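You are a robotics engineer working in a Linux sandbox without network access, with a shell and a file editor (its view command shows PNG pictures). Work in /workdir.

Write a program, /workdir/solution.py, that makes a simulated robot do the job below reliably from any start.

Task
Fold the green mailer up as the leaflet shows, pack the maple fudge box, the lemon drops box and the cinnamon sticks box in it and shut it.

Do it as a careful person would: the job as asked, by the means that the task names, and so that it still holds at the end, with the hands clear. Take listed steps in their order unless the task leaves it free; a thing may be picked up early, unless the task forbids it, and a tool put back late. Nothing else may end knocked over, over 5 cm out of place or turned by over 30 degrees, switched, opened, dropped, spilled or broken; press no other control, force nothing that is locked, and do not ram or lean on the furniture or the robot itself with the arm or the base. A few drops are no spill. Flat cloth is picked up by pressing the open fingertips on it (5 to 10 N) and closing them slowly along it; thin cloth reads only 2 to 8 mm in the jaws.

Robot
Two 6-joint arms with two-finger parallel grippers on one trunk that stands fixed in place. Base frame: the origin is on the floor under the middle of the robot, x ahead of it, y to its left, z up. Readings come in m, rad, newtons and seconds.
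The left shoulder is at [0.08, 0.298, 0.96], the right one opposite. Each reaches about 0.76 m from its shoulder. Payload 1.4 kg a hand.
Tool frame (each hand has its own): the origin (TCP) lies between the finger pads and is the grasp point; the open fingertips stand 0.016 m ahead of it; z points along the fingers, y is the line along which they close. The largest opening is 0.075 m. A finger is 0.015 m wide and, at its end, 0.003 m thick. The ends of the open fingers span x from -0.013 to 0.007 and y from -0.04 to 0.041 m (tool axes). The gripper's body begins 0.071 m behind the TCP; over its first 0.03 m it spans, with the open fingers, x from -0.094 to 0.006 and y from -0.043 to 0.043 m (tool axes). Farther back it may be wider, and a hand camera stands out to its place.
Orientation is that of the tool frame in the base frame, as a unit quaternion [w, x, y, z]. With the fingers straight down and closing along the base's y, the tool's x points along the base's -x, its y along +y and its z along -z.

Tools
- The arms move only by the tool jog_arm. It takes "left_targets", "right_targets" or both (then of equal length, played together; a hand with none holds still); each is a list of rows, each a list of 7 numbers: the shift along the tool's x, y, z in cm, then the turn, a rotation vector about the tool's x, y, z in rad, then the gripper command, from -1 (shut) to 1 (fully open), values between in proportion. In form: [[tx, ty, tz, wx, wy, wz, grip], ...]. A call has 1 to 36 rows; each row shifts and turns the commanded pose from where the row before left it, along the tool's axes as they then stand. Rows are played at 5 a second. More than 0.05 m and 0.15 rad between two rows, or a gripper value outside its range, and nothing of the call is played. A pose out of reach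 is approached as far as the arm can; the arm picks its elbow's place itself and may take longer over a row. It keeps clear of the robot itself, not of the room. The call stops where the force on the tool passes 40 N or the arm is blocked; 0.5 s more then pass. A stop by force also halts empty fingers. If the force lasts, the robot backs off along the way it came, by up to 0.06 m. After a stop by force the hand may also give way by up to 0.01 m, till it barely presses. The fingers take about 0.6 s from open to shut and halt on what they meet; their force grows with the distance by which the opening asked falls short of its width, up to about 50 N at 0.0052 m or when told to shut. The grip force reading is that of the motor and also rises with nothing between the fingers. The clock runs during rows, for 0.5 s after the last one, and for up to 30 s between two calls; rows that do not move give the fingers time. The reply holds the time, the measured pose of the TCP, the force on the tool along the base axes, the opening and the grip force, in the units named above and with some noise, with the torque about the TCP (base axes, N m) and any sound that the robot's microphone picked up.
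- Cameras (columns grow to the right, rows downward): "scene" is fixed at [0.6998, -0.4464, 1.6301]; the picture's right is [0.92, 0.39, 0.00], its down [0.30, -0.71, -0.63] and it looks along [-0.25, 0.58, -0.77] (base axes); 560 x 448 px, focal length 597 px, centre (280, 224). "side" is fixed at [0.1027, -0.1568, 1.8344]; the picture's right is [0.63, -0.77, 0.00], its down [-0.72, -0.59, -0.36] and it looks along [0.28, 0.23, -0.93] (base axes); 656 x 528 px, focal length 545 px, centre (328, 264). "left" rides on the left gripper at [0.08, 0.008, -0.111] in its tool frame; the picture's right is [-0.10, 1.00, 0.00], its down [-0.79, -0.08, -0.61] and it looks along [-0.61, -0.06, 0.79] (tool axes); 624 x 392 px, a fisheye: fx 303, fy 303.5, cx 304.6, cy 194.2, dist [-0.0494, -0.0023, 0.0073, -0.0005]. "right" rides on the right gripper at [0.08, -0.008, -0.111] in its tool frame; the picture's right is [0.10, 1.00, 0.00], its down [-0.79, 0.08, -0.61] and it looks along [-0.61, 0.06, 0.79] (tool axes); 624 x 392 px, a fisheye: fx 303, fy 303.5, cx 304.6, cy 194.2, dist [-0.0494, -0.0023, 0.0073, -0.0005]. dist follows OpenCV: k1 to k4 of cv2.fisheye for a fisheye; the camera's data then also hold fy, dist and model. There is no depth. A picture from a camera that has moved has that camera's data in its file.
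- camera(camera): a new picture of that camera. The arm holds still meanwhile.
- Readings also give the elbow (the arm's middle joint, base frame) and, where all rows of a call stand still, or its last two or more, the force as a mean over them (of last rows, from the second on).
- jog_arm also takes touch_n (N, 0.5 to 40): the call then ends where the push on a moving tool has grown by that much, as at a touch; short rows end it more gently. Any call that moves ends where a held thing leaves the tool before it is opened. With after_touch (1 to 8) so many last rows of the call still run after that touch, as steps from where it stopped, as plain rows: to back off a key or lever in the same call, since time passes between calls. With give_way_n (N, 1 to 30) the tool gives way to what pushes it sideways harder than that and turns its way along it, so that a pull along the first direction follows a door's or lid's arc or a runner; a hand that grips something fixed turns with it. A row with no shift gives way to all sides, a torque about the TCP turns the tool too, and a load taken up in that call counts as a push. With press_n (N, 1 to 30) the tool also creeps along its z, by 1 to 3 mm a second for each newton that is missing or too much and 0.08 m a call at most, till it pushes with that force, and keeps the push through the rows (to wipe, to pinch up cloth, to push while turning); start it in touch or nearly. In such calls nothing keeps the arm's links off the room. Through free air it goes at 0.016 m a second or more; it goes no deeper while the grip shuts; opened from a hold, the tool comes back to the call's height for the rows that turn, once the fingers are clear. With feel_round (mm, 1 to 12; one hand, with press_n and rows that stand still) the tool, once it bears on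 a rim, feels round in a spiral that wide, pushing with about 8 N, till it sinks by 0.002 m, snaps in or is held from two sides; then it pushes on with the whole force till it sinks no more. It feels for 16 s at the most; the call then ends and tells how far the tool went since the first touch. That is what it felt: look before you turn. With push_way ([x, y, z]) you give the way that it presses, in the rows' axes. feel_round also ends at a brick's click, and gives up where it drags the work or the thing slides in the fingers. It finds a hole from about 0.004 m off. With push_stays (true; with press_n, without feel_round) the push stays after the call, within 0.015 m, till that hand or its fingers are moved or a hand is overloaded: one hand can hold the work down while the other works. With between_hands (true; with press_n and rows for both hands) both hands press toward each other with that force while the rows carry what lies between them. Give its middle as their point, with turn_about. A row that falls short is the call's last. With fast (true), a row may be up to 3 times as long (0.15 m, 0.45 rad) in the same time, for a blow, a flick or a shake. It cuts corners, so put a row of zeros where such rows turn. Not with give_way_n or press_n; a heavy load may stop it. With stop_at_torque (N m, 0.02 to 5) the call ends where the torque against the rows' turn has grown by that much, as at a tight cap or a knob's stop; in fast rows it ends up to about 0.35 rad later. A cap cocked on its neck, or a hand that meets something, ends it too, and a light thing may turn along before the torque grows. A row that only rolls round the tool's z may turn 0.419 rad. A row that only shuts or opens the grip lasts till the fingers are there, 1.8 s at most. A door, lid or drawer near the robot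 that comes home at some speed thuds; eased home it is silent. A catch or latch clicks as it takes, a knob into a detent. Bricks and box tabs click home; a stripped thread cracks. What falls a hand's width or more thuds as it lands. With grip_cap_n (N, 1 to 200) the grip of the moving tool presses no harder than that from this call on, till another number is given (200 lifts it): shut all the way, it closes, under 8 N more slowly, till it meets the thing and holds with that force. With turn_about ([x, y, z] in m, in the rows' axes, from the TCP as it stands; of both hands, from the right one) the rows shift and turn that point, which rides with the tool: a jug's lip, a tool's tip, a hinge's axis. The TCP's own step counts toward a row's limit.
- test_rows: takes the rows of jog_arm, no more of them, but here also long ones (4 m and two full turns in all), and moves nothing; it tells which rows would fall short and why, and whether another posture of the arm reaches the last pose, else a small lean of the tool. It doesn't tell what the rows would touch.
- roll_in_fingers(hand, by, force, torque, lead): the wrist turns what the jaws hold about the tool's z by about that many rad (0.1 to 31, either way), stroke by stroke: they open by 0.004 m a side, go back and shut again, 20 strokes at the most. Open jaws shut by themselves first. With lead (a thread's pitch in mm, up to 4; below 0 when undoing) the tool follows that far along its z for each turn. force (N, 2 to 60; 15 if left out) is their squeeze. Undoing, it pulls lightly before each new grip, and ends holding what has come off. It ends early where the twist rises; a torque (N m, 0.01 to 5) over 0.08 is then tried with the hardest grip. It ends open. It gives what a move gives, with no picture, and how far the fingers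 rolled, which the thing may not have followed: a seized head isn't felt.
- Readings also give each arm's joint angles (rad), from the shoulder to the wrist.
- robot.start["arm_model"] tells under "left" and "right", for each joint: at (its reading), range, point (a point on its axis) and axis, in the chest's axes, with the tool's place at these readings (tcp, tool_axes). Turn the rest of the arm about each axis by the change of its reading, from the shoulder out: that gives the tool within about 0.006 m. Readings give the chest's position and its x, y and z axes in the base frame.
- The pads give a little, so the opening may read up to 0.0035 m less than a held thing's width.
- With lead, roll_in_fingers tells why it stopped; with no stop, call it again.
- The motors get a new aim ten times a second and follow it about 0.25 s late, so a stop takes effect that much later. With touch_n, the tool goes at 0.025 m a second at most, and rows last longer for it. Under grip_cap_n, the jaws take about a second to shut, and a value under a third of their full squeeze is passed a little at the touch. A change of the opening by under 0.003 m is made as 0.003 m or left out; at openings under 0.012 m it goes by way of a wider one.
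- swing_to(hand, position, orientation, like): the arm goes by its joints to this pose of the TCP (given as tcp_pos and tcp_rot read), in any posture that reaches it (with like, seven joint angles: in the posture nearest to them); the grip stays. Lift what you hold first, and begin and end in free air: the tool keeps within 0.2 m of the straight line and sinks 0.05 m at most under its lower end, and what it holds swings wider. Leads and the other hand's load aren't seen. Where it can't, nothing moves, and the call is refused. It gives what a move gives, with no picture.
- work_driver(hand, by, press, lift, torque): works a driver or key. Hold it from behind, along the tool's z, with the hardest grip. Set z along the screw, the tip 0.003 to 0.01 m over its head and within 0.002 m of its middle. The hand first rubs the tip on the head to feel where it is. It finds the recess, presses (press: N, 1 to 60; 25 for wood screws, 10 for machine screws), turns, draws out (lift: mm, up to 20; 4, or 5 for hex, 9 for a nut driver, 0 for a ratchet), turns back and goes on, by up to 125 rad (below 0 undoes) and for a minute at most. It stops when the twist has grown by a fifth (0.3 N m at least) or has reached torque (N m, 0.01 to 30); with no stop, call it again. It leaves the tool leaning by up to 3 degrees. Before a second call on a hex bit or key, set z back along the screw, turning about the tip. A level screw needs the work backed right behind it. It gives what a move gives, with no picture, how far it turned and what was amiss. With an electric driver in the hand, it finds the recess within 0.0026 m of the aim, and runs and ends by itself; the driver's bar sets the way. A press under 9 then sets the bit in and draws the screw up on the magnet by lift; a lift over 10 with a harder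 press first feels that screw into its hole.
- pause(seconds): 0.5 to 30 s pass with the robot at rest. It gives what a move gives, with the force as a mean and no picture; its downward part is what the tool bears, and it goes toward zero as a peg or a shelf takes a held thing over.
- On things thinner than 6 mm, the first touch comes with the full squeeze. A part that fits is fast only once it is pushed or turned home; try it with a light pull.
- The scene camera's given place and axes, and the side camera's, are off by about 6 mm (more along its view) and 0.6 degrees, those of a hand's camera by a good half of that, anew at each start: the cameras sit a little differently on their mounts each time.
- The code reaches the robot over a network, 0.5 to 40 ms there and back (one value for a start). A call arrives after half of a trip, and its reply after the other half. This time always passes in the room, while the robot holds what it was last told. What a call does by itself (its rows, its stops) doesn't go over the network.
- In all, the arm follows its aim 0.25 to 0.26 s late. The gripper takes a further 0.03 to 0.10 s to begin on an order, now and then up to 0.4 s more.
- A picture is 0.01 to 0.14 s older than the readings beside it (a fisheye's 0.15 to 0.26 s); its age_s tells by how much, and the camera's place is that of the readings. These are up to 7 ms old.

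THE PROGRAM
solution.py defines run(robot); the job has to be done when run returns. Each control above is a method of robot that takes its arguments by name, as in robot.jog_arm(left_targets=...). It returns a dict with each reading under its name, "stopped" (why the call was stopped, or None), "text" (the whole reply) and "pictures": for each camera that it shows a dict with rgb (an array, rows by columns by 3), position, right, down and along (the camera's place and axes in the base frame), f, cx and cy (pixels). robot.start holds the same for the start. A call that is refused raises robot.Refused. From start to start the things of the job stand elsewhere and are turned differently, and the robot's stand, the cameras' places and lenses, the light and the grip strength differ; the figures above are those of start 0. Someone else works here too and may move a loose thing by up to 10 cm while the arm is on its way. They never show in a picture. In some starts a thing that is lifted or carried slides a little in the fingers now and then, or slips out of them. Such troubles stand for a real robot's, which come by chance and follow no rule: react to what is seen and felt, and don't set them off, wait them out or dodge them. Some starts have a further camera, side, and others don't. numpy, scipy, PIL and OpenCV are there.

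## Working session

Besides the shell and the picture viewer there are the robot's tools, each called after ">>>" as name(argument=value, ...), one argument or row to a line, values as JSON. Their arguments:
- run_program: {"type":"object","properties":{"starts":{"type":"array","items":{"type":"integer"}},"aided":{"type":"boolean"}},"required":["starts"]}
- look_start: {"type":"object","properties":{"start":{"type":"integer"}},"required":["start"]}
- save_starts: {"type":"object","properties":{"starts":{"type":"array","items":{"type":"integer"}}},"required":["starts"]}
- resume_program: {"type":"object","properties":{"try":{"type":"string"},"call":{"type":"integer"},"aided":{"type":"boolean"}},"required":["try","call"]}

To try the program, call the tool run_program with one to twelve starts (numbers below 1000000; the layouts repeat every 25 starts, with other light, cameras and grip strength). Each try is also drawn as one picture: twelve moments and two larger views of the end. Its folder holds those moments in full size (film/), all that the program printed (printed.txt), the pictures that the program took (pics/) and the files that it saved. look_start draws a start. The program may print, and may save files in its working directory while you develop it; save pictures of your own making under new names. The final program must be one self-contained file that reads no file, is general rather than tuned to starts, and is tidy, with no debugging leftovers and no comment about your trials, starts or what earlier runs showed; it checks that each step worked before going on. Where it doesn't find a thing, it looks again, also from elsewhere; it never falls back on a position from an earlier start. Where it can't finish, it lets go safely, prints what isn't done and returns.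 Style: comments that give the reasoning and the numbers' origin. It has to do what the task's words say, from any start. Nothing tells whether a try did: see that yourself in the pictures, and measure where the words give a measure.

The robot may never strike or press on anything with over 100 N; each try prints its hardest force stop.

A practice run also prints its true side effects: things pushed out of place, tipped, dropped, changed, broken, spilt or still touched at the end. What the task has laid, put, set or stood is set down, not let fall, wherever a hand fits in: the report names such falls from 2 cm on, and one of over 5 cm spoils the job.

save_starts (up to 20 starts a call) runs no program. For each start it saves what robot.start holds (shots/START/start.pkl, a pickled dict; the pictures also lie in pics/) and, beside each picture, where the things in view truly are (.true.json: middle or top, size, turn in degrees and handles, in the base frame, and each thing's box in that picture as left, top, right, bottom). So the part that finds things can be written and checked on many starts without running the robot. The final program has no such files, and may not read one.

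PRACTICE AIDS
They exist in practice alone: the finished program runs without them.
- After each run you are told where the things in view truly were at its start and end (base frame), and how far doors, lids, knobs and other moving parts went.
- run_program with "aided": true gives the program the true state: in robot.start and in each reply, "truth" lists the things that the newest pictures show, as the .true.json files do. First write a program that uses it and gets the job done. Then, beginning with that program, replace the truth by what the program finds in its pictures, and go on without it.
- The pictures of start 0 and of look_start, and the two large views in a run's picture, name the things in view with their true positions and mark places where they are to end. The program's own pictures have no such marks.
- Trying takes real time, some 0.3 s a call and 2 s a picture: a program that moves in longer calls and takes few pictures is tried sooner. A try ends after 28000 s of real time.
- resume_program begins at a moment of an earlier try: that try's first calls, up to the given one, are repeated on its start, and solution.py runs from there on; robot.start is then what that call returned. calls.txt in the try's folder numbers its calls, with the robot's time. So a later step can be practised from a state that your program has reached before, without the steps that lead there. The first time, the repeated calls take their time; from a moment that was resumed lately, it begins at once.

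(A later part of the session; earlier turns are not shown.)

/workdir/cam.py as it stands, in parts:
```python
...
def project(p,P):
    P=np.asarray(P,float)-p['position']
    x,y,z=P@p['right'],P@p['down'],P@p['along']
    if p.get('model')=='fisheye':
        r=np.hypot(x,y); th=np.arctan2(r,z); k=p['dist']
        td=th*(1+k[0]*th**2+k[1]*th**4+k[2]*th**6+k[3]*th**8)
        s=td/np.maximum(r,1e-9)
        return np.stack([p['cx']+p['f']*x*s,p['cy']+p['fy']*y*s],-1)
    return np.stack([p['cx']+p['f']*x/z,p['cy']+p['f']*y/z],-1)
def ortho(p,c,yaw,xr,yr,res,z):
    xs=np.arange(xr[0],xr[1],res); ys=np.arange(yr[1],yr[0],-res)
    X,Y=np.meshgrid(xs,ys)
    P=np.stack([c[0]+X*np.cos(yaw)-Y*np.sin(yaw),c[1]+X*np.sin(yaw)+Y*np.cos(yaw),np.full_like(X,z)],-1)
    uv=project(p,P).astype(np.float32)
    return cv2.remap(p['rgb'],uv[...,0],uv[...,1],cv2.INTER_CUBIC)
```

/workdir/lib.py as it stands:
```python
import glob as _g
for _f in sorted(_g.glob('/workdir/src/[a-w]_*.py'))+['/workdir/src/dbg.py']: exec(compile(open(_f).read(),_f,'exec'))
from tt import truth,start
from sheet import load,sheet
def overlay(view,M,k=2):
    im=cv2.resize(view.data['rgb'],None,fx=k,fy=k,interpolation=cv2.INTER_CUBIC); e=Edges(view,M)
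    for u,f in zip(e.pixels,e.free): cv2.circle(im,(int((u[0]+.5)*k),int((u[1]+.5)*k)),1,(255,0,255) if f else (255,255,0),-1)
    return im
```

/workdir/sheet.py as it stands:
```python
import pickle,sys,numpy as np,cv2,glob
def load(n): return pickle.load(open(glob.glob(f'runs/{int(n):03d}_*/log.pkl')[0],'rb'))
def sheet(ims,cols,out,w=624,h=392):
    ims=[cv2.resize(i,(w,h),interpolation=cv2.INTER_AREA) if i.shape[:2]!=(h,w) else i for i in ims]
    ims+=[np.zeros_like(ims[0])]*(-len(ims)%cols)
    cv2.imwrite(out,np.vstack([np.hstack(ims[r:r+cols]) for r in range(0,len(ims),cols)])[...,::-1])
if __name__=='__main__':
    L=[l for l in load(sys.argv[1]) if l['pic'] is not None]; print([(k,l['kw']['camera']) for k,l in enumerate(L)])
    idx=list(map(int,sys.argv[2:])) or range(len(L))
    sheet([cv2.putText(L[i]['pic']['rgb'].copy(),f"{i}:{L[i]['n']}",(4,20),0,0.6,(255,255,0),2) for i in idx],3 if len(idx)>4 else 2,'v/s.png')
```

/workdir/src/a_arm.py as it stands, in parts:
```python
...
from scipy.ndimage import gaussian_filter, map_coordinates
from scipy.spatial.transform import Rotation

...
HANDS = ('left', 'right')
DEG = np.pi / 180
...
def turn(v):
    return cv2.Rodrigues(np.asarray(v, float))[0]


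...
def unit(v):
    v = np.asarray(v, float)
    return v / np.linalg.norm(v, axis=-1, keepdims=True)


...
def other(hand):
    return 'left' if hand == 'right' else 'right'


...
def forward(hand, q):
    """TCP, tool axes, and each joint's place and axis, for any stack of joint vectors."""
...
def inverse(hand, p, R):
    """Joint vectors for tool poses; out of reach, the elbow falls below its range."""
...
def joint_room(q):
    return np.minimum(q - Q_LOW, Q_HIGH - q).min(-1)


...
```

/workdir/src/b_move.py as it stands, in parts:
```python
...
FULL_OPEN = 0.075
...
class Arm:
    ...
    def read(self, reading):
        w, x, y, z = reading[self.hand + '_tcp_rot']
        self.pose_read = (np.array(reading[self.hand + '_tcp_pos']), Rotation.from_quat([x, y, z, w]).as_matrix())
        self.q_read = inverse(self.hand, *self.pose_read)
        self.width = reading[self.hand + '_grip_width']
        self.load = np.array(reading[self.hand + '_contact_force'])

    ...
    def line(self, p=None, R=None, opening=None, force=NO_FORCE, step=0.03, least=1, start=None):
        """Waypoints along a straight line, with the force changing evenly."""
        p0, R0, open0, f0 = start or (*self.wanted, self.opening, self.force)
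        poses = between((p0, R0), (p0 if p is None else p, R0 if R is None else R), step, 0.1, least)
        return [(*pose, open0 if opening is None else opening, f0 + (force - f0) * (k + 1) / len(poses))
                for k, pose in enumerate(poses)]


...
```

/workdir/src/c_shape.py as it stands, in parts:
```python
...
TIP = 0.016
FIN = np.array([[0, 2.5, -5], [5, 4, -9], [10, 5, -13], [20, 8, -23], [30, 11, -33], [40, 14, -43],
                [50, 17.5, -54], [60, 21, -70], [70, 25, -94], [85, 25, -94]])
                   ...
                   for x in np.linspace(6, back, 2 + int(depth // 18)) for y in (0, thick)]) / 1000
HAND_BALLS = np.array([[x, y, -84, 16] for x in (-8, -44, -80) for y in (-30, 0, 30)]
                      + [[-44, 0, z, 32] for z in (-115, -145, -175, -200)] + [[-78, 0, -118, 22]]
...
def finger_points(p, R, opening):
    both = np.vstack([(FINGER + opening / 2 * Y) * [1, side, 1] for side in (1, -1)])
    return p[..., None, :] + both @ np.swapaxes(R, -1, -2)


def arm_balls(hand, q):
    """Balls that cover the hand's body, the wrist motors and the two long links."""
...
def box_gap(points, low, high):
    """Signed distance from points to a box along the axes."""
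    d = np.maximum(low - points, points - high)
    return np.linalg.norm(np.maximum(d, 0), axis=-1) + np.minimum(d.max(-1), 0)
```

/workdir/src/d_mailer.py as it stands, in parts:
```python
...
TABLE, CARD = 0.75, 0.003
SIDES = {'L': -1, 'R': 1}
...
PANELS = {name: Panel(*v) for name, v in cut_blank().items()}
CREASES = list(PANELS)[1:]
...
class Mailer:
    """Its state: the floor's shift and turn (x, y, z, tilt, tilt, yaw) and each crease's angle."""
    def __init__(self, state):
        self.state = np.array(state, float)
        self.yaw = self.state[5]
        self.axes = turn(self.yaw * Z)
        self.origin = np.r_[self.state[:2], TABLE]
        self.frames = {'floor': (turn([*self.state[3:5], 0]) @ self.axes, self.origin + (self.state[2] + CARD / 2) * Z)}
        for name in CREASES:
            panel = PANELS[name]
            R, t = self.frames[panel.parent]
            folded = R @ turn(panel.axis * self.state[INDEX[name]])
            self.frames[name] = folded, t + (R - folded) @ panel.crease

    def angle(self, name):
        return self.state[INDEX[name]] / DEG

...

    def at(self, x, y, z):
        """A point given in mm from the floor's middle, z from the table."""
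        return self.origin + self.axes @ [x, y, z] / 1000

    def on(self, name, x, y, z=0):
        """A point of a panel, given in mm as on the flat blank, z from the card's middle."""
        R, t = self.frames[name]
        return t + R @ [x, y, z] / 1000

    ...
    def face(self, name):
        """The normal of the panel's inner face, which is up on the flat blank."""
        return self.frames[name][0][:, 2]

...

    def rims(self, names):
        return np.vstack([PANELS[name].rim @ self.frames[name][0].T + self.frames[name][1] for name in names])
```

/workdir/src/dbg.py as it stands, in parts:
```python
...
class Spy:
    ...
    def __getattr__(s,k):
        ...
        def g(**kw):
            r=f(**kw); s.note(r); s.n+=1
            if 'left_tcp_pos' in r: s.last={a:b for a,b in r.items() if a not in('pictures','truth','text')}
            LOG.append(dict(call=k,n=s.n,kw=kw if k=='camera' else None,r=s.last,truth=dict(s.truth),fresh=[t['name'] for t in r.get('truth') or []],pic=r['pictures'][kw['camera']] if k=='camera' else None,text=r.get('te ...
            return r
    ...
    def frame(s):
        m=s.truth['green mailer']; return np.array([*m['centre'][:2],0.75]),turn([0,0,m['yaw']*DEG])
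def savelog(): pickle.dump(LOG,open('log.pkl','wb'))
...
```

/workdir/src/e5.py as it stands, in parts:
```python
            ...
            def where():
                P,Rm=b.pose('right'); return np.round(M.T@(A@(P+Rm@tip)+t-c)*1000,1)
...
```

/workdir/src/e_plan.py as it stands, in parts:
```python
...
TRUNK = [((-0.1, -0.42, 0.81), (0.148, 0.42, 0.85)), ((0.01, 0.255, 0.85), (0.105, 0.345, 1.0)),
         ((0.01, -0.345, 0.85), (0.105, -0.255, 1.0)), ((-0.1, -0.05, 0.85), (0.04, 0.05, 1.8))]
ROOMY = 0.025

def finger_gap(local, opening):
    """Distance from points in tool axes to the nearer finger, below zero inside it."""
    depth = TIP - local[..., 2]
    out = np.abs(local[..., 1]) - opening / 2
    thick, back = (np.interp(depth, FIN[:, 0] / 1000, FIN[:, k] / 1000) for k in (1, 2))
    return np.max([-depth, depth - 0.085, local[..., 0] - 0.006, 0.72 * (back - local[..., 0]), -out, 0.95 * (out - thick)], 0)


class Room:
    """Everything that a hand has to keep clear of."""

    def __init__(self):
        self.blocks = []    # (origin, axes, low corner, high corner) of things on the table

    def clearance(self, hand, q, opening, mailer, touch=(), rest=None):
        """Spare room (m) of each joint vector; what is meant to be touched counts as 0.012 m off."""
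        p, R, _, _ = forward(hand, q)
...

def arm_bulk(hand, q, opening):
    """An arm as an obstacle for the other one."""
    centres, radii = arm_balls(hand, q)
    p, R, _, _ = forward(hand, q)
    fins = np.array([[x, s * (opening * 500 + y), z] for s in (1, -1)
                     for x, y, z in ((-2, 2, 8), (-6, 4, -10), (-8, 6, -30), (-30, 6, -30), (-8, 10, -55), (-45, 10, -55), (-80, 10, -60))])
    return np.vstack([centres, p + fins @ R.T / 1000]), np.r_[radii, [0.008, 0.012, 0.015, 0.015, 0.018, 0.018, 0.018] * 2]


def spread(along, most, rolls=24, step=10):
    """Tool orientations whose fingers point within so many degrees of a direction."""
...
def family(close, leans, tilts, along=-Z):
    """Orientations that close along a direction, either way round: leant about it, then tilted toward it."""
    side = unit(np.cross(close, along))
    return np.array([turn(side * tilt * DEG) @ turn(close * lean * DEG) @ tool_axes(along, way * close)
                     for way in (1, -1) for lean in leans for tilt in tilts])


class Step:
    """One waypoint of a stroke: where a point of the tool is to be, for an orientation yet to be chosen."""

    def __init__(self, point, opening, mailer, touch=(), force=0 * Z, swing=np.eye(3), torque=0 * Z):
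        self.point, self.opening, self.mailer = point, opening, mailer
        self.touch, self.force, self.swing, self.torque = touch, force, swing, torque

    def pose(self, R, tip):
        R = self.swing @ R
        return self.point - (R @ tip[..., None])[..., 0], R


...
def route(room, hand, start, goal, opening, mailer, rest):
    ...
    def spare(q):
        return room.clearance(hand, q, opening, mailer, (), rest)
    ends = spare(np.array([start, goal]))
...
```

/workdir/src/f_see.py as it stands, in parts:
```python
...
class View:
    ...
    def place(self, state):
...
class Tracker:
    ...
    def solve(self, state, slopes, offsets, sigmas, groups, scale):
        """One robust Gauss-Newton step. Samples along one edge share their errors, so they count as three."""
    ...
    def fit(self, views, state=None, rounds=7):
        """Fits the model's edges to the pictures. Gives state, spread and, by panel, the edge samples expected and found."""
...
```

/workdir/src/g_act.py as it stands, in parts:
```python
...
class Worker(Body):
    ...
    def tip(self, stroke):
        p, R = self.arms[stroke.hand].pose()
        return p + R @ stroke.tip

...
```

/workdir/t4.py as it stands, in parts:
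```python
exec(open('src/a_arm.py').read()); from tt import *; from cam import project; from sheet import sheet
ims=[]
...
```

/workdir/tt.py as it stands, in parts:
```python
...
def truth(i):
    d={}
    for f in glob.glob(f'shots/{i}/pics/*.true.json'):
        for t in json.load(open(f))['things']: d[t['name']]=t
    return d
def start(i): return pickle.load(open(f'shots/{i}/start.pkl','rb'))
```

View /workdir/v/s.png

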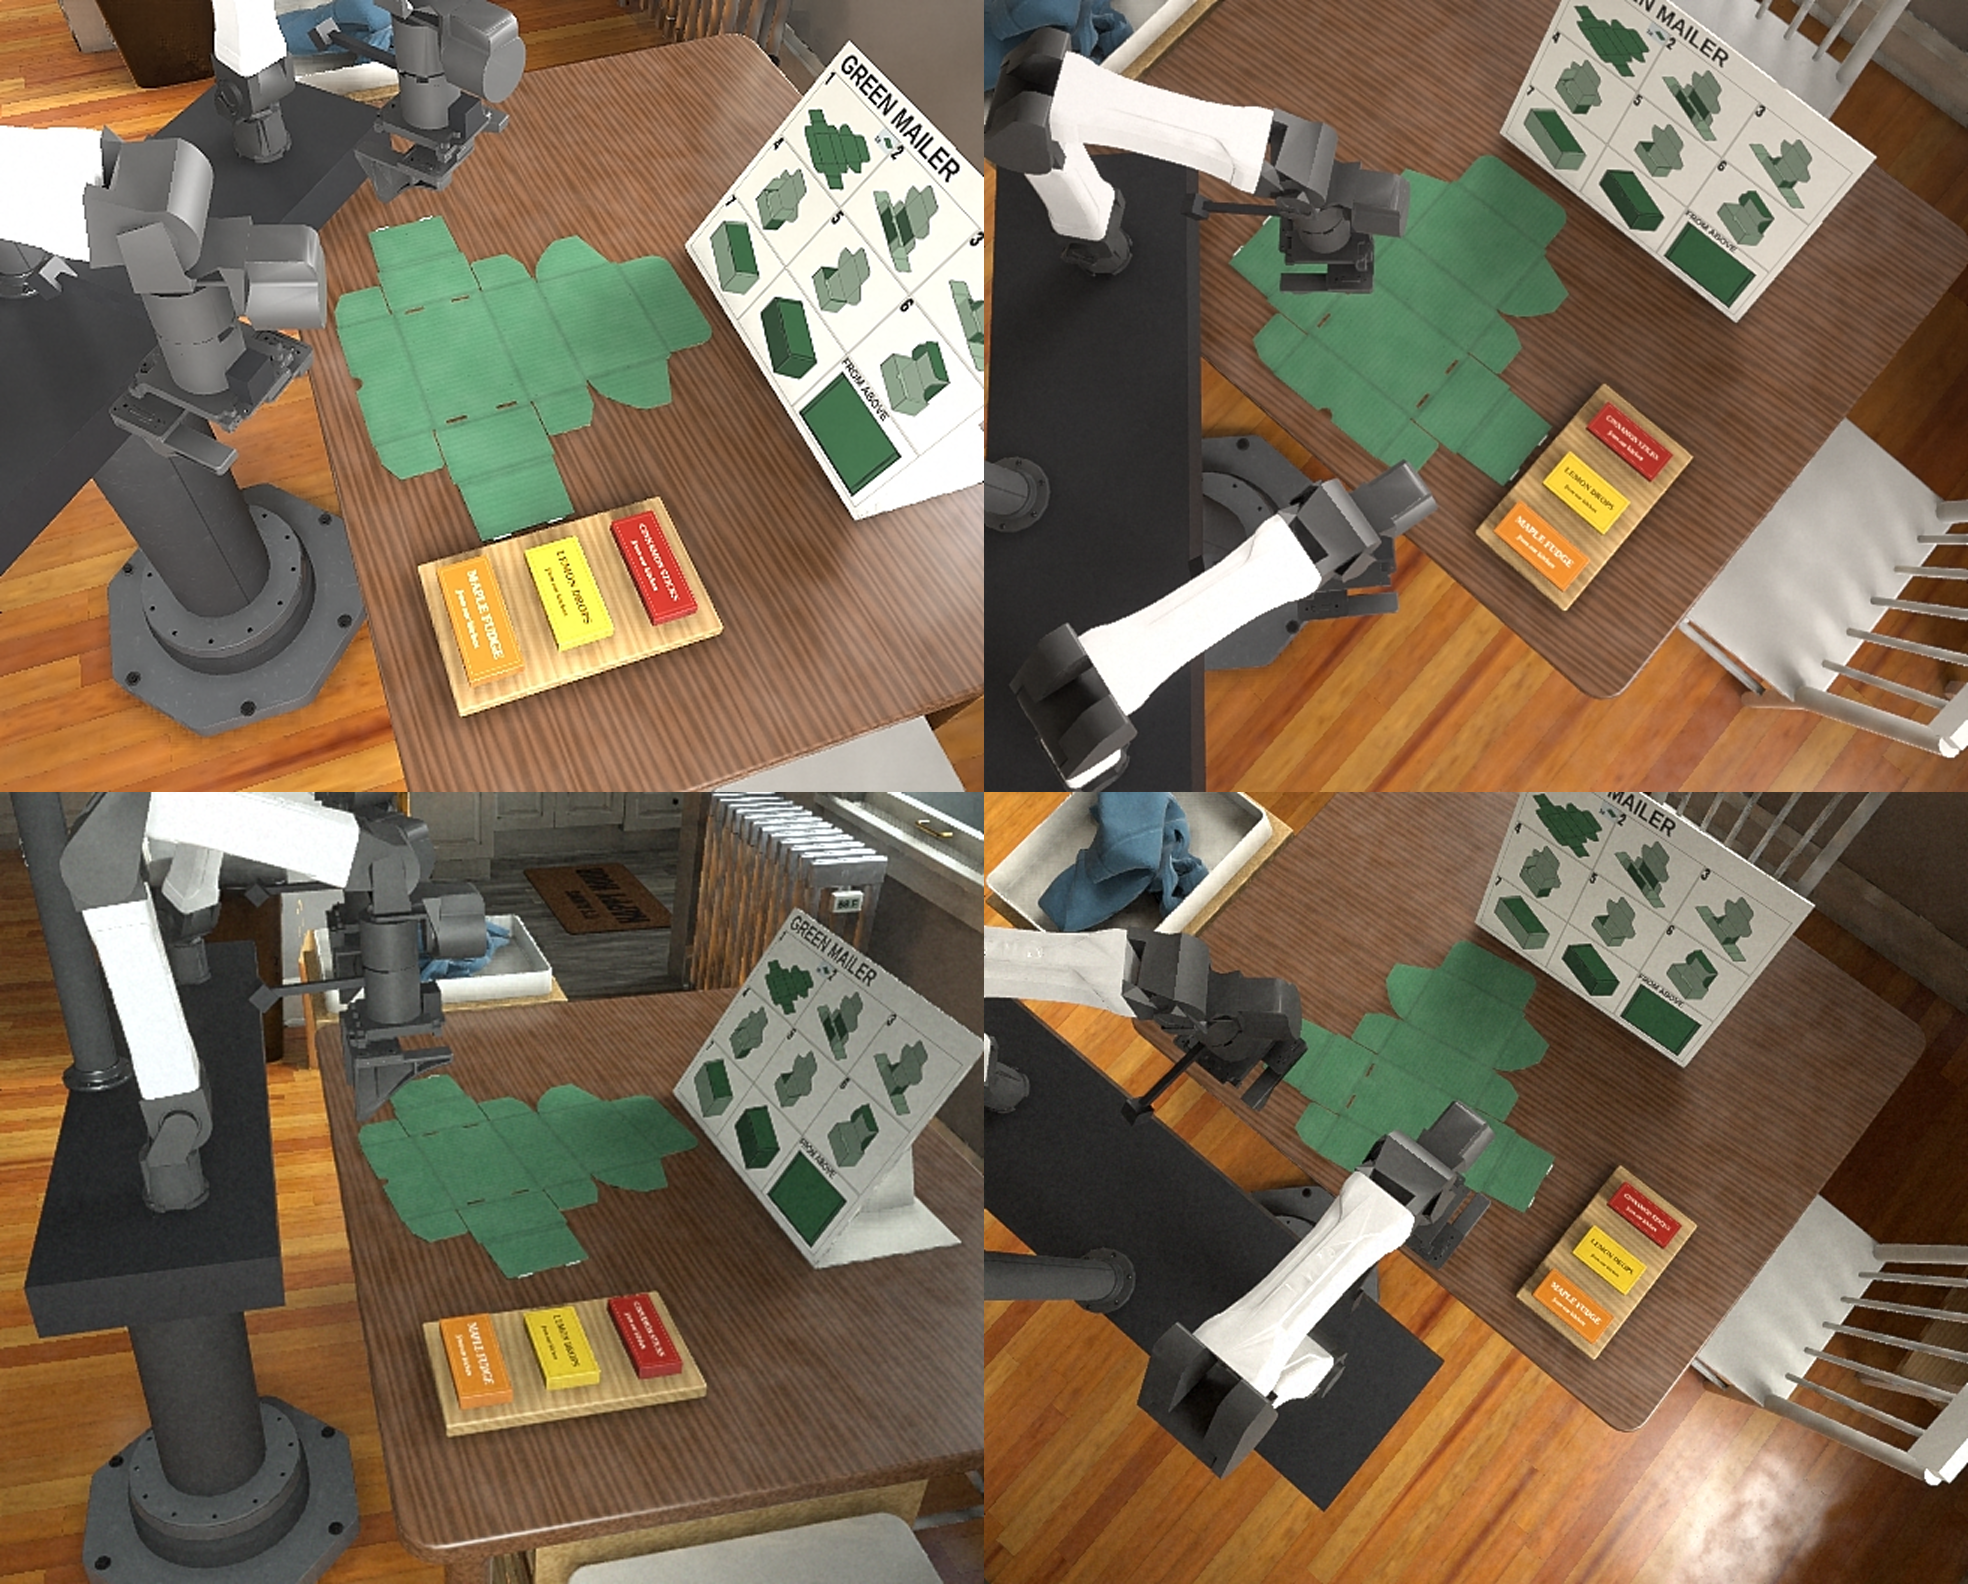

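```bash
cd /workdir && cat cam.py tt.py && cat > t7.py <<'E'
from lib import *
from cam import ortho
def ray(p,u,v):
    h,w=p['rgb'].shape[:2]; u=(u+.5)*w/984-.5; v=(v+.5)*h/792-.5
    return np.array(p['position']),unit(np.array(p['along'])+(u-p['cx'])/p['f']*np.array(p['right'])+(v-p['cy'])/p['f']*np.array(p['down']))
def tri(a,b):
    A=sum(np.eye(3)-np.outer(d,d) for o,d in (a,b)); return np.linalg.solve(A,sum((np.eye(3)-np.outer(d,d))@o for o,d in (a,b)))
def T(i):
    t=truth(i); t={x['name']:x for x in (t if isinstance(t,list) else t.values())}; l=t['lemon drops box']; return np.array([*l['centre'][:2],.75]),turn(l['yaw']*DEG*Z),t
for i,pts in ((8,[((686,243),(1501,137)),((855,518),(1735,321))]),(4,[((674,1090),(1477,924)),((815,1268),(1685,1066)),((983,1046),(1814,906))])):
    s=start(i)['pictures']; o,R,t=T(i)
    for a,b in pts: print(i,(tri(ray(s['scene'],a[0],a[1]%792),ray(s['side'],b[0]-984,b[1]%792))-o)@R)
    print('mailer',(np.array(t['green mailer']['centre'])-o)@R)
ims=[]
for i in range(25):
    s=start(i); o,R,t=T(i); res=0.003
    a=[ortho(s['pictures'][c],o[:2],t['lemon drops box']['yaw'],(-0.85,0.3),(-0.3,0.55),res,0.75) for c in ('scene','side')]
    im=np.ascontiguousarray(np.where((a[1].sum(-1)>0)[...,None],a[1],a[0]))
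    px=lambda u,v:(int((u+.85)/res),int((.55-v)/res))
    cv2.line(im,px(-.85,-.2),px(.3,-.2),(255,0,255),1); cv2.line(im,px(-.85,.3),px(.3,.3),(255,0,255),1); cv2.line(im,px(-.15,-.3),px(-.15,.55),(255,0,255),1)
    cv2.putText(im,str(i),(3,18),0,0.6,(255,255,0),2); ims.append(im)
g=np.vstack([np.hstack(ims[r*5:r*5+5]) for r in range(5)]); cv2.imwrite('v/map2.png',g[...,::-1]); print(g.shape)
E
python t7.py
```

```text
import numpy as np,cv2
def project(p,P):
    P=np.asarray(P,float)-p['position']
    x,y,z=P@p['right'],P@p['down'],P@p['along']
    if p.get('model')=='fisheye':
        r=np.hypot(x,y); th=np.arctan2(r,z); k=p['dist']
        td=th*(1+k[0]*th**2+k[1]*th**4+k[2]*th**6+k[3]*th**8)
        s=td/np.maximum(r,1e-9)
        return np.stack([p['cx']+p['f']*x*s,p['cy']+p['fy']*y*s],-1)
    return np.stack([p['cx']+p['f']*x/z,p['cy']+p['f']*y/z],-1)
def ortho(p,c,yaw,xr,yr,res,z):
    xs=np.arange(xr[0],xr[1],res); ys=np.arange(yr[1],yr[0],-res)
    X,Y=np.meshgrid(xs,ys)
    P=np.stack([c[0]+X*np.cos(yaw)-Y*np.sin(yaw),c[1]+X*np.sin(yaw)+Y*np.cos(yaw),np.full_like(X,z)],-1)
    uv=project(p,P).astype(np.float32)
    return cv2.remap(p['rgb'],uv[...,0],uv[...,1],cv2.INTER_CUBIC)
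import json,pickle,numpy as np,glob
def truth(i):
    d={}
    for f in glob.glob(f'shots/{i}/pics/*.true.json'):
        for t in json.load(open(f))['things']: d[t['name']]=t
    return d
def start(i): return pickle.load(open(f'shots/{i}/start.pkl','rb'))
8 [-0.404  0.305  0.029]
8 [0.    0.311 0.014]
mailer [-0.327 -0.015  0.001]
4 [-0.507  0.311  0.02 ]
4 [-0.096  0.334  0.007]
4 [-0.1    0.478  0.27 ]
mailer [-0.389 -0.013  0.001]
(1420, 1920, 3)
```

```bash
cd /workdir && sed -i "s/t\['lemon drops box'\]\['yaw'\],(-0.85/t['lemon drops box']['yaw']*DEG,(-0.85/" t7.py && python t7.py >/dev/null
```

```text
(no output)
```

View /workdir/v/map2.png

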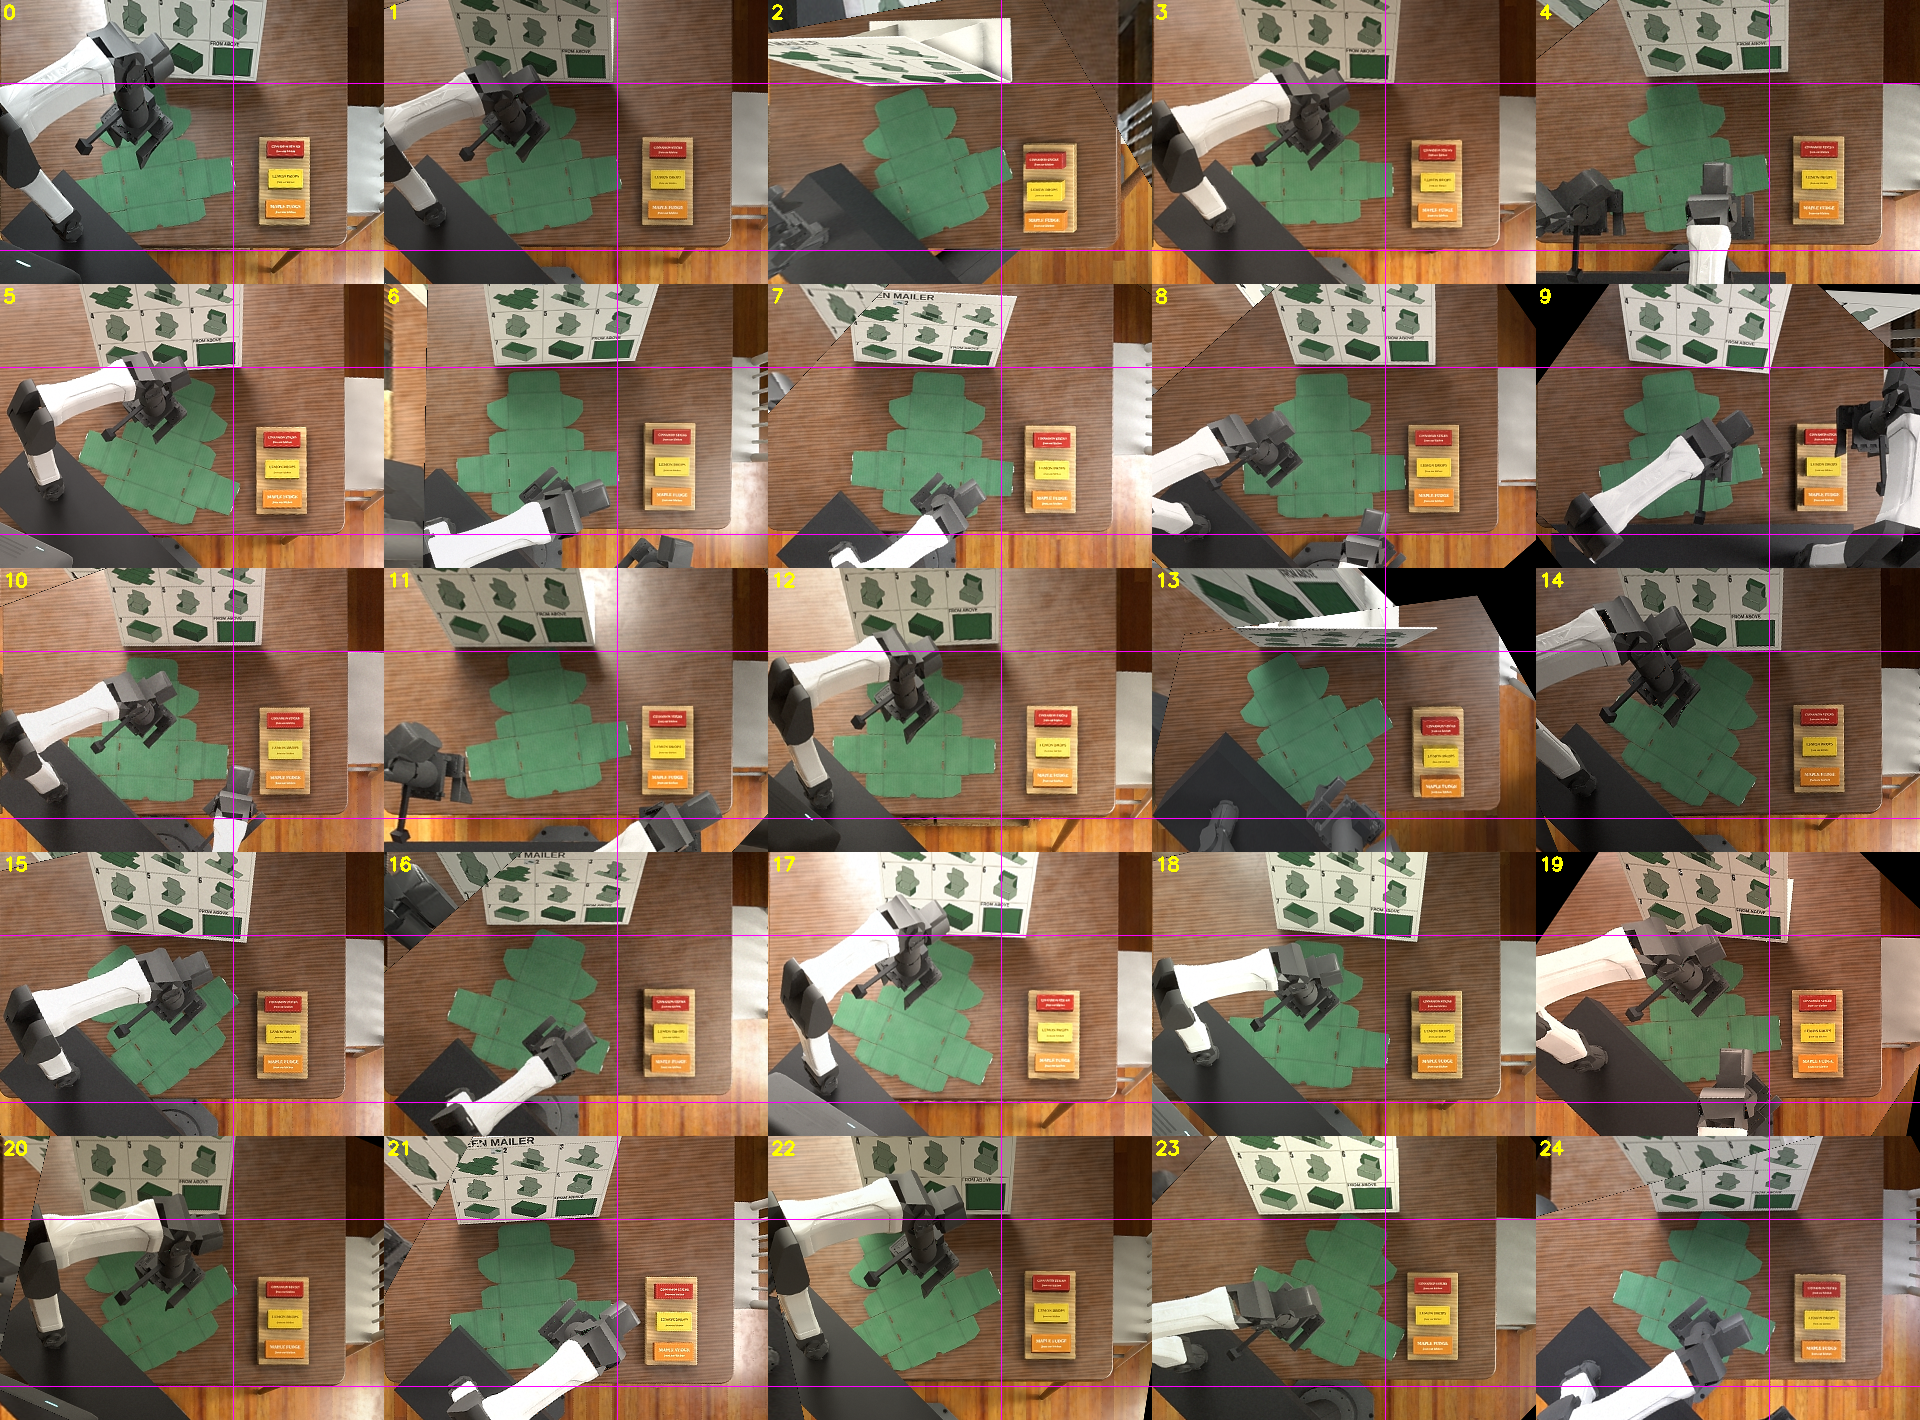

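```bash
cd /workdir && grep -n "pinch(w" src/e9.py | tail -2; cp -r src src_old1 && python - <<'E'
import re
s=open('src/c_shape.py').read()
s=s.replace('''HAND_BALLS =''','''FINGER_EDGES = np.array([[x, y, 16 - depth] for depth in np.arange(0, 70, 2.5)
                         for x in (6, np.interp(depth, FIN[:, 0], FIN[:, 2]))
                         for y in (0, np.interp(depth, FIN[:, 0], FIN[:, 1]))]) / 1000
HAND_BALLS =''')
open('src/c_shape.py','w').write(s)
s=open('src/d_mailer.py').read()
s=s.replace('''    def at(self, x, y, z):''','''    def placed(self, place=(0, 0, 0)):
        """The same shape, level on the table at another x, y and yaw; at zero, in its own frame."""
        return Mailer([*place[:2], 0, 0, 0, place[2], *self.state[6:]])

    def at(self, x, y, z):''')
s=s.replace('''        self.yaw = self.state[5]
''','''        self.yaw, self.place = self.state[5], self.state[[0, 1, 5]]
''')
s=s.replace('''    def rims(self, names):''','''    def rims(self, names=PANELS):''')
open('src/d_mailer.py','w').write(s)
s=open('src/e_plan.py').read()
head=s[:s.index('class Room:')].replace('ROOMY = 0.025','ROOMY = 0.012    # more spare room than this is no better')
mid=s[s.index('def arm_bulk'):s.index('class Step:')]
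tail=s[s.index('PARK ='):]
room='''def hand_room(p, R, opening, mailer, touch=()):
    """Spare room (m) between tool poses and the mailer or the table; what is meant to be touched counts as roomy."""
    centres, tips = p[:, None] + HAND_BALLS[:, :3] @ np.swapaxes(R, -1, -2), finger_points(p, R, opening)
    spare = [(centres[..., 2] - HAND_BALLS[:, 3]).min(-1) - TABLE - 0.004,
             tips[..., 2].min(-1) - TABLE + 0.014 * ('table' in touch)]
    if mailer is not None:
        spare.append((mailer.gap(centres, PANELS) - HAND_BALLS[:, 3]).min(-1) - 0.002)
        for names, grace in (([n for n in PANELS if n not in touch], 0), ([n for n in PANELS if n in touch], 0.014)):
            if names:
                rims = mailer.rims(names)
                rims = rims[np.all((rims > tips.min((0, 1)) - 0.02) & (rims < tips.max((0, 1)) + 0.02), 1)]
                spare.append(mailer.gap(tips, names).min(-1) + grace)
                spare.append(finger_gap((rims - p[:, None]) @ R, opening).min(-1, initial=1) + grace)
    return np.min(spare, 0)


class Room:
    """Everything but the mailer that an arm has to keep clear of."""

    def __init__(self):
        self.blocks = {}    # things on the table: origin, axes, low corner, high corner
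        self.edge = None    # a point on the table's front edge, and the way onto the table

    def gap(self, points, guard=0.0):
        gaps = [box_gap(points, np.array(low), np.array(high)) - guard for low, high in TRUNK]
        gaps += [box_gap((points - origin) @ axes, low, high) for origin, axes, low, high in self.blocks.values()]
        return np.min(gaps, 0)

    def inland(self, points):
        """How far points lie from the table's front edge."""
        return (points - self.edge[0]) @ self.edge[1]

    def clearance(self, hand, q, opening, rest=None, mailer=None):
        """Spare room (m) of each joint vector. The mailer counts for the links only: hand_room has the hand."""
        p, R, _, _ = forward(hand, q)
        centres, radii = arm_balls(hand, q)
        tips = finger_points(p, R, opening)
        points, size = np.concatenate([centres, tips], -2), np.r_[radii + 0.004, np.zeros(tips.shape[-2])]
        gap = self.gap(points, 0.018) - size
        gap[..., len(radii) - 2:len(radii)] = 1    # the upper arm stands on its mount
        spare = [0.12 * (joint_room(q) - 0.03), (centres[..., 2] - radii).min(-1) - TABLE - 0.004, gap.min(-1)]
        if rest is not None:
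            apart = cdist(points.reshape(-1, 3), rest[0]) - rest[1]
            spare.append((apart.min(-1).reshape(gap.shape) - size).min(-1) - 0.018)
        if mailer is not None:
            links = slice(len(HAND_BALLS), None)
            spare.append((mailer.gap(centres[:, links], PANELS) - radii[links]).min(-1) - 0.006)
        return np.min(spare, 0)


'''
step='''def to_room(place, p, R=None):
    """From the frame of something that stands at x, y and yaw to the base frame."""
    axes = turn(place[2] * Z)
    p = p @ axes.T + [place[0], place[1], 0]
    return p if R is None else (p, axes @ R)


class Step:
    """One waypoint of a stroke: where a point of the tool is to be, for an orientation yet to be chosen.

    A tool point's y counts in half openings, so that it rides on a finger. With against, the
    fingers stand back from the point as far as their shape needs to just touch that panel.
    """

    def __init__(self, point, opening, mailer, touch=(), against=None, swing=np.eye(3), force=0 * Z, torque=0 * Z, shut=False):
        self.point, self.opening, self.mailer, self.touch, self.against = point, opening, mailer, touch, against
        self.swing, self.force, self.torque, self.shut = swing, force, torque, shut

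    def pose(self, R, tip):
        R = self.swing @ R
        p = self.point - (R @ (tip * [1, self.opening / 2, 1])[..., None])[..., 0]
        if self.against is None:
            return p, R
        panel, (axes, origin) = PANELS[self.against], self.mailer.frames[self.against]
        away = unit(np.maximum(-axes[:, 2], [-1, -1, 0]) + 1e-6 * self.mailer.way(self.against))
        walls, limits = np.vstack([panel.normals, -Z]), np.r_[panel.limits, CARD / 2]
        rate, shift = walls @ (away @ axes) + 1e-9, 0
        for side in (1, -1) if self.opening < 0.01 else (tip[..., 1, None, None],):
            points = p[..., None, :] + (FINGER_EDGES + self.opening / 2 * Y) * (X + side * Y + Z) @ np.swapaxes(R, -1, -2)
            ends = (limits - (points - origin) @ axes @ walls.T) / rate
            leave, enter = ends[..., rate > 0].min(-1), ends[..., rate < 0].max(-1, initial=-1)
            shift = np.maximum(shift, np.where(enter < leave, leave, 0).max(-1))
        return p + shift[..., None] * away, R


class Job:
    """A stroke in the mailer's own frame, with those hand orientations that fit the mailer's shape."""

    def __init__(self, steps, options, tips, cost=0, tip_first=(), also=()):
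        tips, cost = np.broadcast_to(tips, (len(options), 3)), cost + np.zeros(len(options))
        for step in tip_first:    # here the fingertip itself should push, not the finger's side
            p, R = step.pose(options, tips)
            cost = cost + 0.5 * np.linalg.norm(p + (R @ (tips * [1, step.opening / 2, 1])[..., None])[..., 0] - step.point, axis=1)
        alive, spare = np.flatnonzero(cost < 0.012), np.full(len(options), ROOMY)
        for step, mailer in [(step, step.mailer) for step in steps[::-1]] + [(steps[-1], mailer) for mailer in also]:
            if len(alive):
                spare[alive] = np.minimum(spare[alive], hand_room(*step.pose(options[alive], tips[alive]), step.opening, mailer, step.touch))
                alive = alive[spare[alive] > 0]
        self.steps, self.options, self.tips, self.cost, self.spare = steps, options[alive], tips[alive], cost[alive], spare[alive]
        self.poses = [step.pose(self.options, self.tips) for step in steps]

    def rank(self, room, hand, place, rest=None, links=True):
        """Each orientation's spare room less its cost, with the mailer at that place; -1 where it does not fit."""
        spare = self.spare.copy()
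        qs = [inverse(hand, *to_room(place, *pose)) for pose in self.poses]
        for step, q in zip(self.steps, qs):
            spare = np.minimum(spare, 0.12 * (joint_room(q) - 0.03))
            if step.force.any():    # a finger presses only where the table bears the card
                spare = np.minimum(spare, room.inland(to_room(place, step.point)) - 0.02)
        for step, q in zip(self.steps, qs):
            alive = spare > 0
            if alive.any():
                mailer = step.mailer.placed(place) if links and step.mailer else None
                spare[alive] = np.minimum(spare[alive], room.clearance(hand, q[alive], step.opening, rest, mailer))
        return np.where(spare > 0, spare - self.cost, -1)


class Stroke:
    """A job, with the hand and the orientation chosen for it."""

    def __init__(self, job, hand, k, score, place):
        self.job, self.hand, self.score, self.place = job, hand, score, place
        self.steps, self.R, self.tip = job.steps, job.options[k], job.tips[k]

    def pose(self, step):
        return to_room(self.place, *step.pose(self.R, self.tip))

    def joints(self, step):
        return inverse(self.hand, *self.pose(step))

    def bulk(self):
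        parts = [arm_bulk(self.hand, self.joints(step), step.opening) for step in self.steps]
        return np.vstack([centres for centres, _ in parts]), np.concatenate([radii for _, radii in parts])


def best_strokes(room, jobs, hand, place, rest=None, count=1, links=True):
    found = []
    for job in jobs:
        score = job.rank(room, hand, place, rest, links)
        found += [Stroke(job, hand, k, score[k], place) for k in np.argsort(-score)[:count] if score[k] > -1]
    return sorted(found, key=lambda stroke: -stroke.score)[:count]


def best_pair(room, jobs, holds, place, hands=HANDS, tries=4, links=True):
    """The best stroke for a working hand and, if holds are given, for the hand that holds the mailer meanwhile."""
    best = (-1, None, None)
    for hand in hands:
        for work in best_strokes(room, jobs, hand, place, None, tries if holds else 1, links):
            if work.score <= best[0]:
                break
            for hold in best_strokes(room, holds, other(hand), place, work.bulk(), 1, links) if holds else [None]:
                score = min(work.score, hold.score if hold else 1)
                if score > best[0]:
                    best = score, work, hold
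    return best


'''
tail=tail.replace("return room.clearance(hand, q, opening, mailer, (), rest)","return np.minimum(room.clearance(hand, q, opening, rest, mailer), hand_room(*forward(hand, q)[:2], opening, mailer))")
open('src/e_plan.py','w').write(head+room+mid+step+tail)
s=open('src/a_arm.py').read()
s=s.replace("from scipy.spatial.transform","from scipy.spatial.distance import cdist\nfrom scipy.spatial.transform")
open('src/a_arm.py','w').write(s)
E
cat > src/h_jobs.py <<'E'


# ------------------------------------------------------- the folding strokes
# A crease keeps two thirds of what it was bent beyond 16 degrees, once it has been held
# there for a few seconds. So a wall that is to stand upright is folded nearly flat.
def kept(peak):
    return 0.665 * (peak - 16)


def peak_for(rest):
    return rest / 0.665 + 16


SHUT_TIP = TIP * Z
ANY_WAY = spread(-Z, 60)
PINCH_ROLL = 50


def from_upright(options):
    return np.arccos(np.clip(-options[:, 2, 2], -1, 1)) / DEG


def finger_tips(options, way):
    """Tool points on the tip of that finger which lies in a given direction."""
    return np.sign(options[:, :, 1] @ way)[:, None] * Y + TIP * Z


def pinch_jobs(m, name, spots, touch):
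    """One fingertip stands on a crease, the other takes the panel's edge; the hand then rolls about the crease."""
    way, hinge = m.way(name), m.hinge(name)
    options = turn(-hinge * 2.3 * DEG) @ family(way, (-8, 0, 8), [0])    # the outer tip is lower by the card's thickness
    tips = finger_tips(options, -way) - 0.005 * np.clip(20 * options[:, 2, :1], -1, 1) * X * -1
    jobs = []
    for x, y in spots:
        anchor = m.at(x, y, 3)
        rolled = [Step(anchor, 0.068, m.bent({name: a}), touch, swing=turn(hinge * a * DEG), force=-Z) for a in (0, PINCH_ROLL / 2, PINCH_ROLL)]
        away = Step(anchor + 0.03 * Z - 0.02 * way, FULL_OPEN, m.bent({name: kept(PINCH_ROLL)}), swing=rolled[-1].swing)
        jobs.append(Job([Step(anchor + 0.025 * Z, FULL_OPEN, m), *rolled, away], options, tips, 0.0003 * np.abs(options[:, :, 2] @ hinge) / DEG))
    return jobs


LEVEL_TIPS = np.concatenate([family(turn(a * DEG * Z) @ X, range(-40, 41, 10), [0]) for a in range(0, 180, 15)])


def press_jobs(m, spots, sweep=(), opening=0.07):
    """Both fingertips press a flat part of the card on the table."""
    flat = [name for name in PANELS if m.face(name)[2] > 0.99 and m.on(name, *1000 * PANELS[name].middle)[2] < TABLE + 0.008]
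    tips = SHUT_TIP + 0.005 * np.clip(20 * -LEVEL_TIPS[:, 2, :1], -1, 1) * X
    return [Job([Step(m.at(x, y, 30), opening, m), Step(m.at(x, y, 3), opening, m, (*flat, 'table'), force=-Z)],
                LEVEL_TIPS, tips, 0.00005 * from_upright(LEVEL_TIPS), also=sweep) for x, y in spots]


def pushing(m, name, x, y, opening=0.0, touch=(), **more):
    """The fingertip on a panel's outer face, but never in the table."""
    point = np.maximum(m.on(name, x, y, -1.5), [-9, -9, TABLE + 0.006])
    return Step(point, opening, m, (name, 'table', *touch), name, **more)


def clear_of(step, R, tip, way, mailer):
    return Step(step.point + way, step.opening, mailer, ('table',), swing=step.swing)


def back_jobs(m, peak):
    """The back wall is pushed from the side, since the lid covers it from behind."""
    jobs, now = [], m.angle('back')
    for side, s in SIDES.items():
        ear, wing = 'back ear ' + side, 'wing ' + side
        arc = []
        for a in np.linspace(now + 5, peak, 8):
            give = np.interp(a, [60, 110], [22, 4])    # ear and wing may yield this much without taking a set
            arc.append(pushing(m.bent({'back': a, ear: give, wing: give / 2}), 'back', s * np.interp(a, [40, 100], [84, 72]), 108, touch=[ear, 'lid']))
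        start = m.at(s * 160, 135, 8)
        after = m.bent({'back': kept(peak)})
        steps = [Step(start + [s * 0.02, 0, 0.03], 0, m), Step(start, 0, m, ['table']), *arc,
                 Step(after.at(s * 80, 80, 50), 0, after, ['back', ear, wing])]
        options = ANY_WAY[ANY_WAY[:, :, 2] @ unit([-s, -0.6, -1]) > 0.8]
        jobs.append(Job(steps, options, SHUT_TIP, tip_first=arc[-1:]))
    return jobs


def front_jobs(m, peak):
    jobs, now = [], m.angle('front')
    for x in (-45, 45):
        arc = [pushing(m.bent({'front': a}), 'front', x, -114) for a in np.linspace(now + 5, peak, 7)]
        start = m.at(x, -72 - 71 * np.cos(now * DEG), 7)
        after = m.bent({'front': kept(peak)})
        steps = [Step(start - 0.01 * Y + 0.04 * Z, 0, m), Step(start, 0, m, ['table'], 'front'), *arc, Step(after.at(x, -80, 65), 0, after)]
        options = ANY_WAY[ANY_WAY[:, 1, 2] > -0.1]
        jobs.append(Job(steps, options, SHUT_TIP, 0.00008 * np.abs(from_upright(options) - 25), tip_first=arc[-1:]))
    return jobs


def ear_jobs(m, name, peak):
    """An ear is pushed low down, where the push has little lever to bend its wall back."""
    s, end = SIDES[name[-1]], 1 if name.startswith('back') else -1
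    jobs, now = [], m.angle(name)
    for follow in (0, 0.5):    # the hand may turn with the ear by this share
        angles = np.linspace(now - 20, peak, 7)
        arc = [pushing(m.bent({name: a}), name, s * 130, end * 82, swing=turn(-s * end * follow * (a - peak) * DEG * Z)) for a in angles]
        arc[0].mailer, arc[0].against = m, None
        after = m.bent({name: kept(peak)})
        out = Step(after.at(s * 125, end * 5, 45), 0, after)
        options = ANY_WAY[ANY_WAY[:, :, 2] @ arc[-1].mailer.face(name) > 0]
        steps = [Step(arc[0].point + [s * 0.03, 0, 0.03], 0, m, swing=arc[0].swing), *arc, out]
        jobs.append(Job(steps, options, SHUT_TIP, 0.002 * follow, tip_first=arc[-2:]))
    return jobs


def strip_jobs(m, side):
    """One finger raises a side strip and tips its inner wall over; the other then comes down outside the outer wall."""
    s, (outer, top, inner) = SIDES[side], (f'{part} {side}' for part in ('outer', 'top', 'inner'))
    ears, strip = {f'{wall} ear {side}': 90 for wall in ('front', 'back')}, (outer, top, inner)
    now, jobs = m.angle(inner) + m.angle(top), []
    options = family(X, range(-30, 31, 10), [0])
    tips = finger_tips(options, -s * X)
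    for y, tilt in itertools.product((-38, -15, 15), (0, 25)):
        arc = []
        for a, b, r, opening in ((3, now + 5, 232, 0), (25, 40, 230, 0), (55, 48, 228, 0), (90, 62, 226, 0.03), (90, 90, 224, 0.07), (90, 120, 222, 0.056),
                                 (90, 145, 217, 0.034), (90, 180, 210, 0.0097)):
            bent = m.bent({**ears, outer: a, top: b / 2 - 9 * (b < 85), inner: b / 2 + 9 * (b < 85)})
            arc.append(pushing(bent, inner, s * r, y, opening, (*strip, *ears), swing=turn(s * Y * tilt * DEG * np.clip((110 - a - b) / 60, 0, 1))))
        start = m.at(s * 256, y, 7)
        steps = [Step(start + 0.04 * Z, 0, m, swing=arc[0].swing), Step(start, 0, m, ['table'], inner, arc[0].swing), *arc,
                 Step(arc[-1].point + [-s * 0.01, 0, 0.065], 0.03, arc[-1].mailer)]
        jobs.append(Job(steps, options, tips, 0.00005 * from_upright(options) + 0.002 * (tilt == 0)))
    return jobs
E
cat > feas.py <<'E'
from lib import *
import sys,time
def room_of(t):
    l=t['lemon drops box']; o=np.array([*l['centre'][:2],TABLE]); R=turn(l['yaw']*DEG*Z); r=Room()
    r.blocks['board']=(o,R,np.array([-.078,-.133,0]),np.array([.078,.133,.034]))
    r.blocks['leaflet']=(o+R@[0,.28,0],R@turn(-28*DEG*X),np.array([-.66,0,0]),np.array([.02,.1,.34]))
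    r.edge=(o+R@[0,-.19,0],R@Y); return r
FLAT=Mailer(np.zeros(6+len(CREASES)))
if __name__=='__main__':
    m=FLAT
    def show(n,f):
        t=time.time(); J=f(); print(n,[(len(j.options),round(1000*(j.spare-j.cost).max(initial=-1),1)) for j in J],round(time.time()-t,1)); return J
    show('pinch back',lambda:pinch_jobs(m,'back',[(-108,55),(108,55)],('back ear L','back ear R','wing L','wing R','outer L','outer R','table','back')))
    show('back',lambda:back_jobs(m.bent({'back':22}),145))
    m=m.bent({'back':84})
    show('pinch front',lambda:pinch_jobs(m,'front',[(-45,-56.6),(45,-56.6)],('front','floor','table')))
    show('front',lambda:front_jobs(m.bent({'front':22}),150))
    m=m.bent({'front':88})
    for n in ('front ear R','back ear R'): show(n,lambda:ear_jobs(m,n,135))
    m=m.bent({n:78 for n in CREASES if 'ear' in n})
    show('pinch inner',lambda:pinch_jobs(m,'inner R',[(170,-25),(170,0)],('inner R','top R','outer R','table')))
    show('strip',lambda:strip_jobs(m.bent({'inner R':22}),'R'))
    show('press',lambda:press_jobs(m,[(-200,0),(-140,0),(0,0)]))
E
python feas.py
```

```text
35:        pinch(w,'inner R',0,HANDS); w.park('left'); w.park('right'); w.look('scene','side')
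36:        pinch(w,'back ear R',85,HANDS); w.park('left'); w.park('right'); w.look('scene','side')
pinch back [(6, np.float64(8.7)), (6, np.float64(8.7))] 0.0
back [(0, np.float64(-1000.0)), (0, np.float64(-1000.0))] 1.4
pinch front [(0, np.float64(-1000.0)), (0, np.float64(-1000.0))] 0.0
front [(894, np.float64(11.6)), (892, np.float64(11.6))] 7.2
front ear R [(241, np.float64(8.3)), (232, np.float64(7.3))] 1.8
back ear R [(68, np.float64(8.9)), (60, np.float64(9.3))] 1.8
pinch inner [(0, np.float64(-1000.0)), (0, np.float64(-1000.0))] 0.0
strip [(3, np.float64(6.2)), (3, np.float64(8.2)), (3, np.float64(7.0)), (3, np.float64(11.0)), (1, np.float64(4.8)), (1, np.float64(6.8))] 0.1
press [(156, np.float64(12.0)), (47, np.float64(11.5)), (3, np.float64(10.5))] 0.2
```

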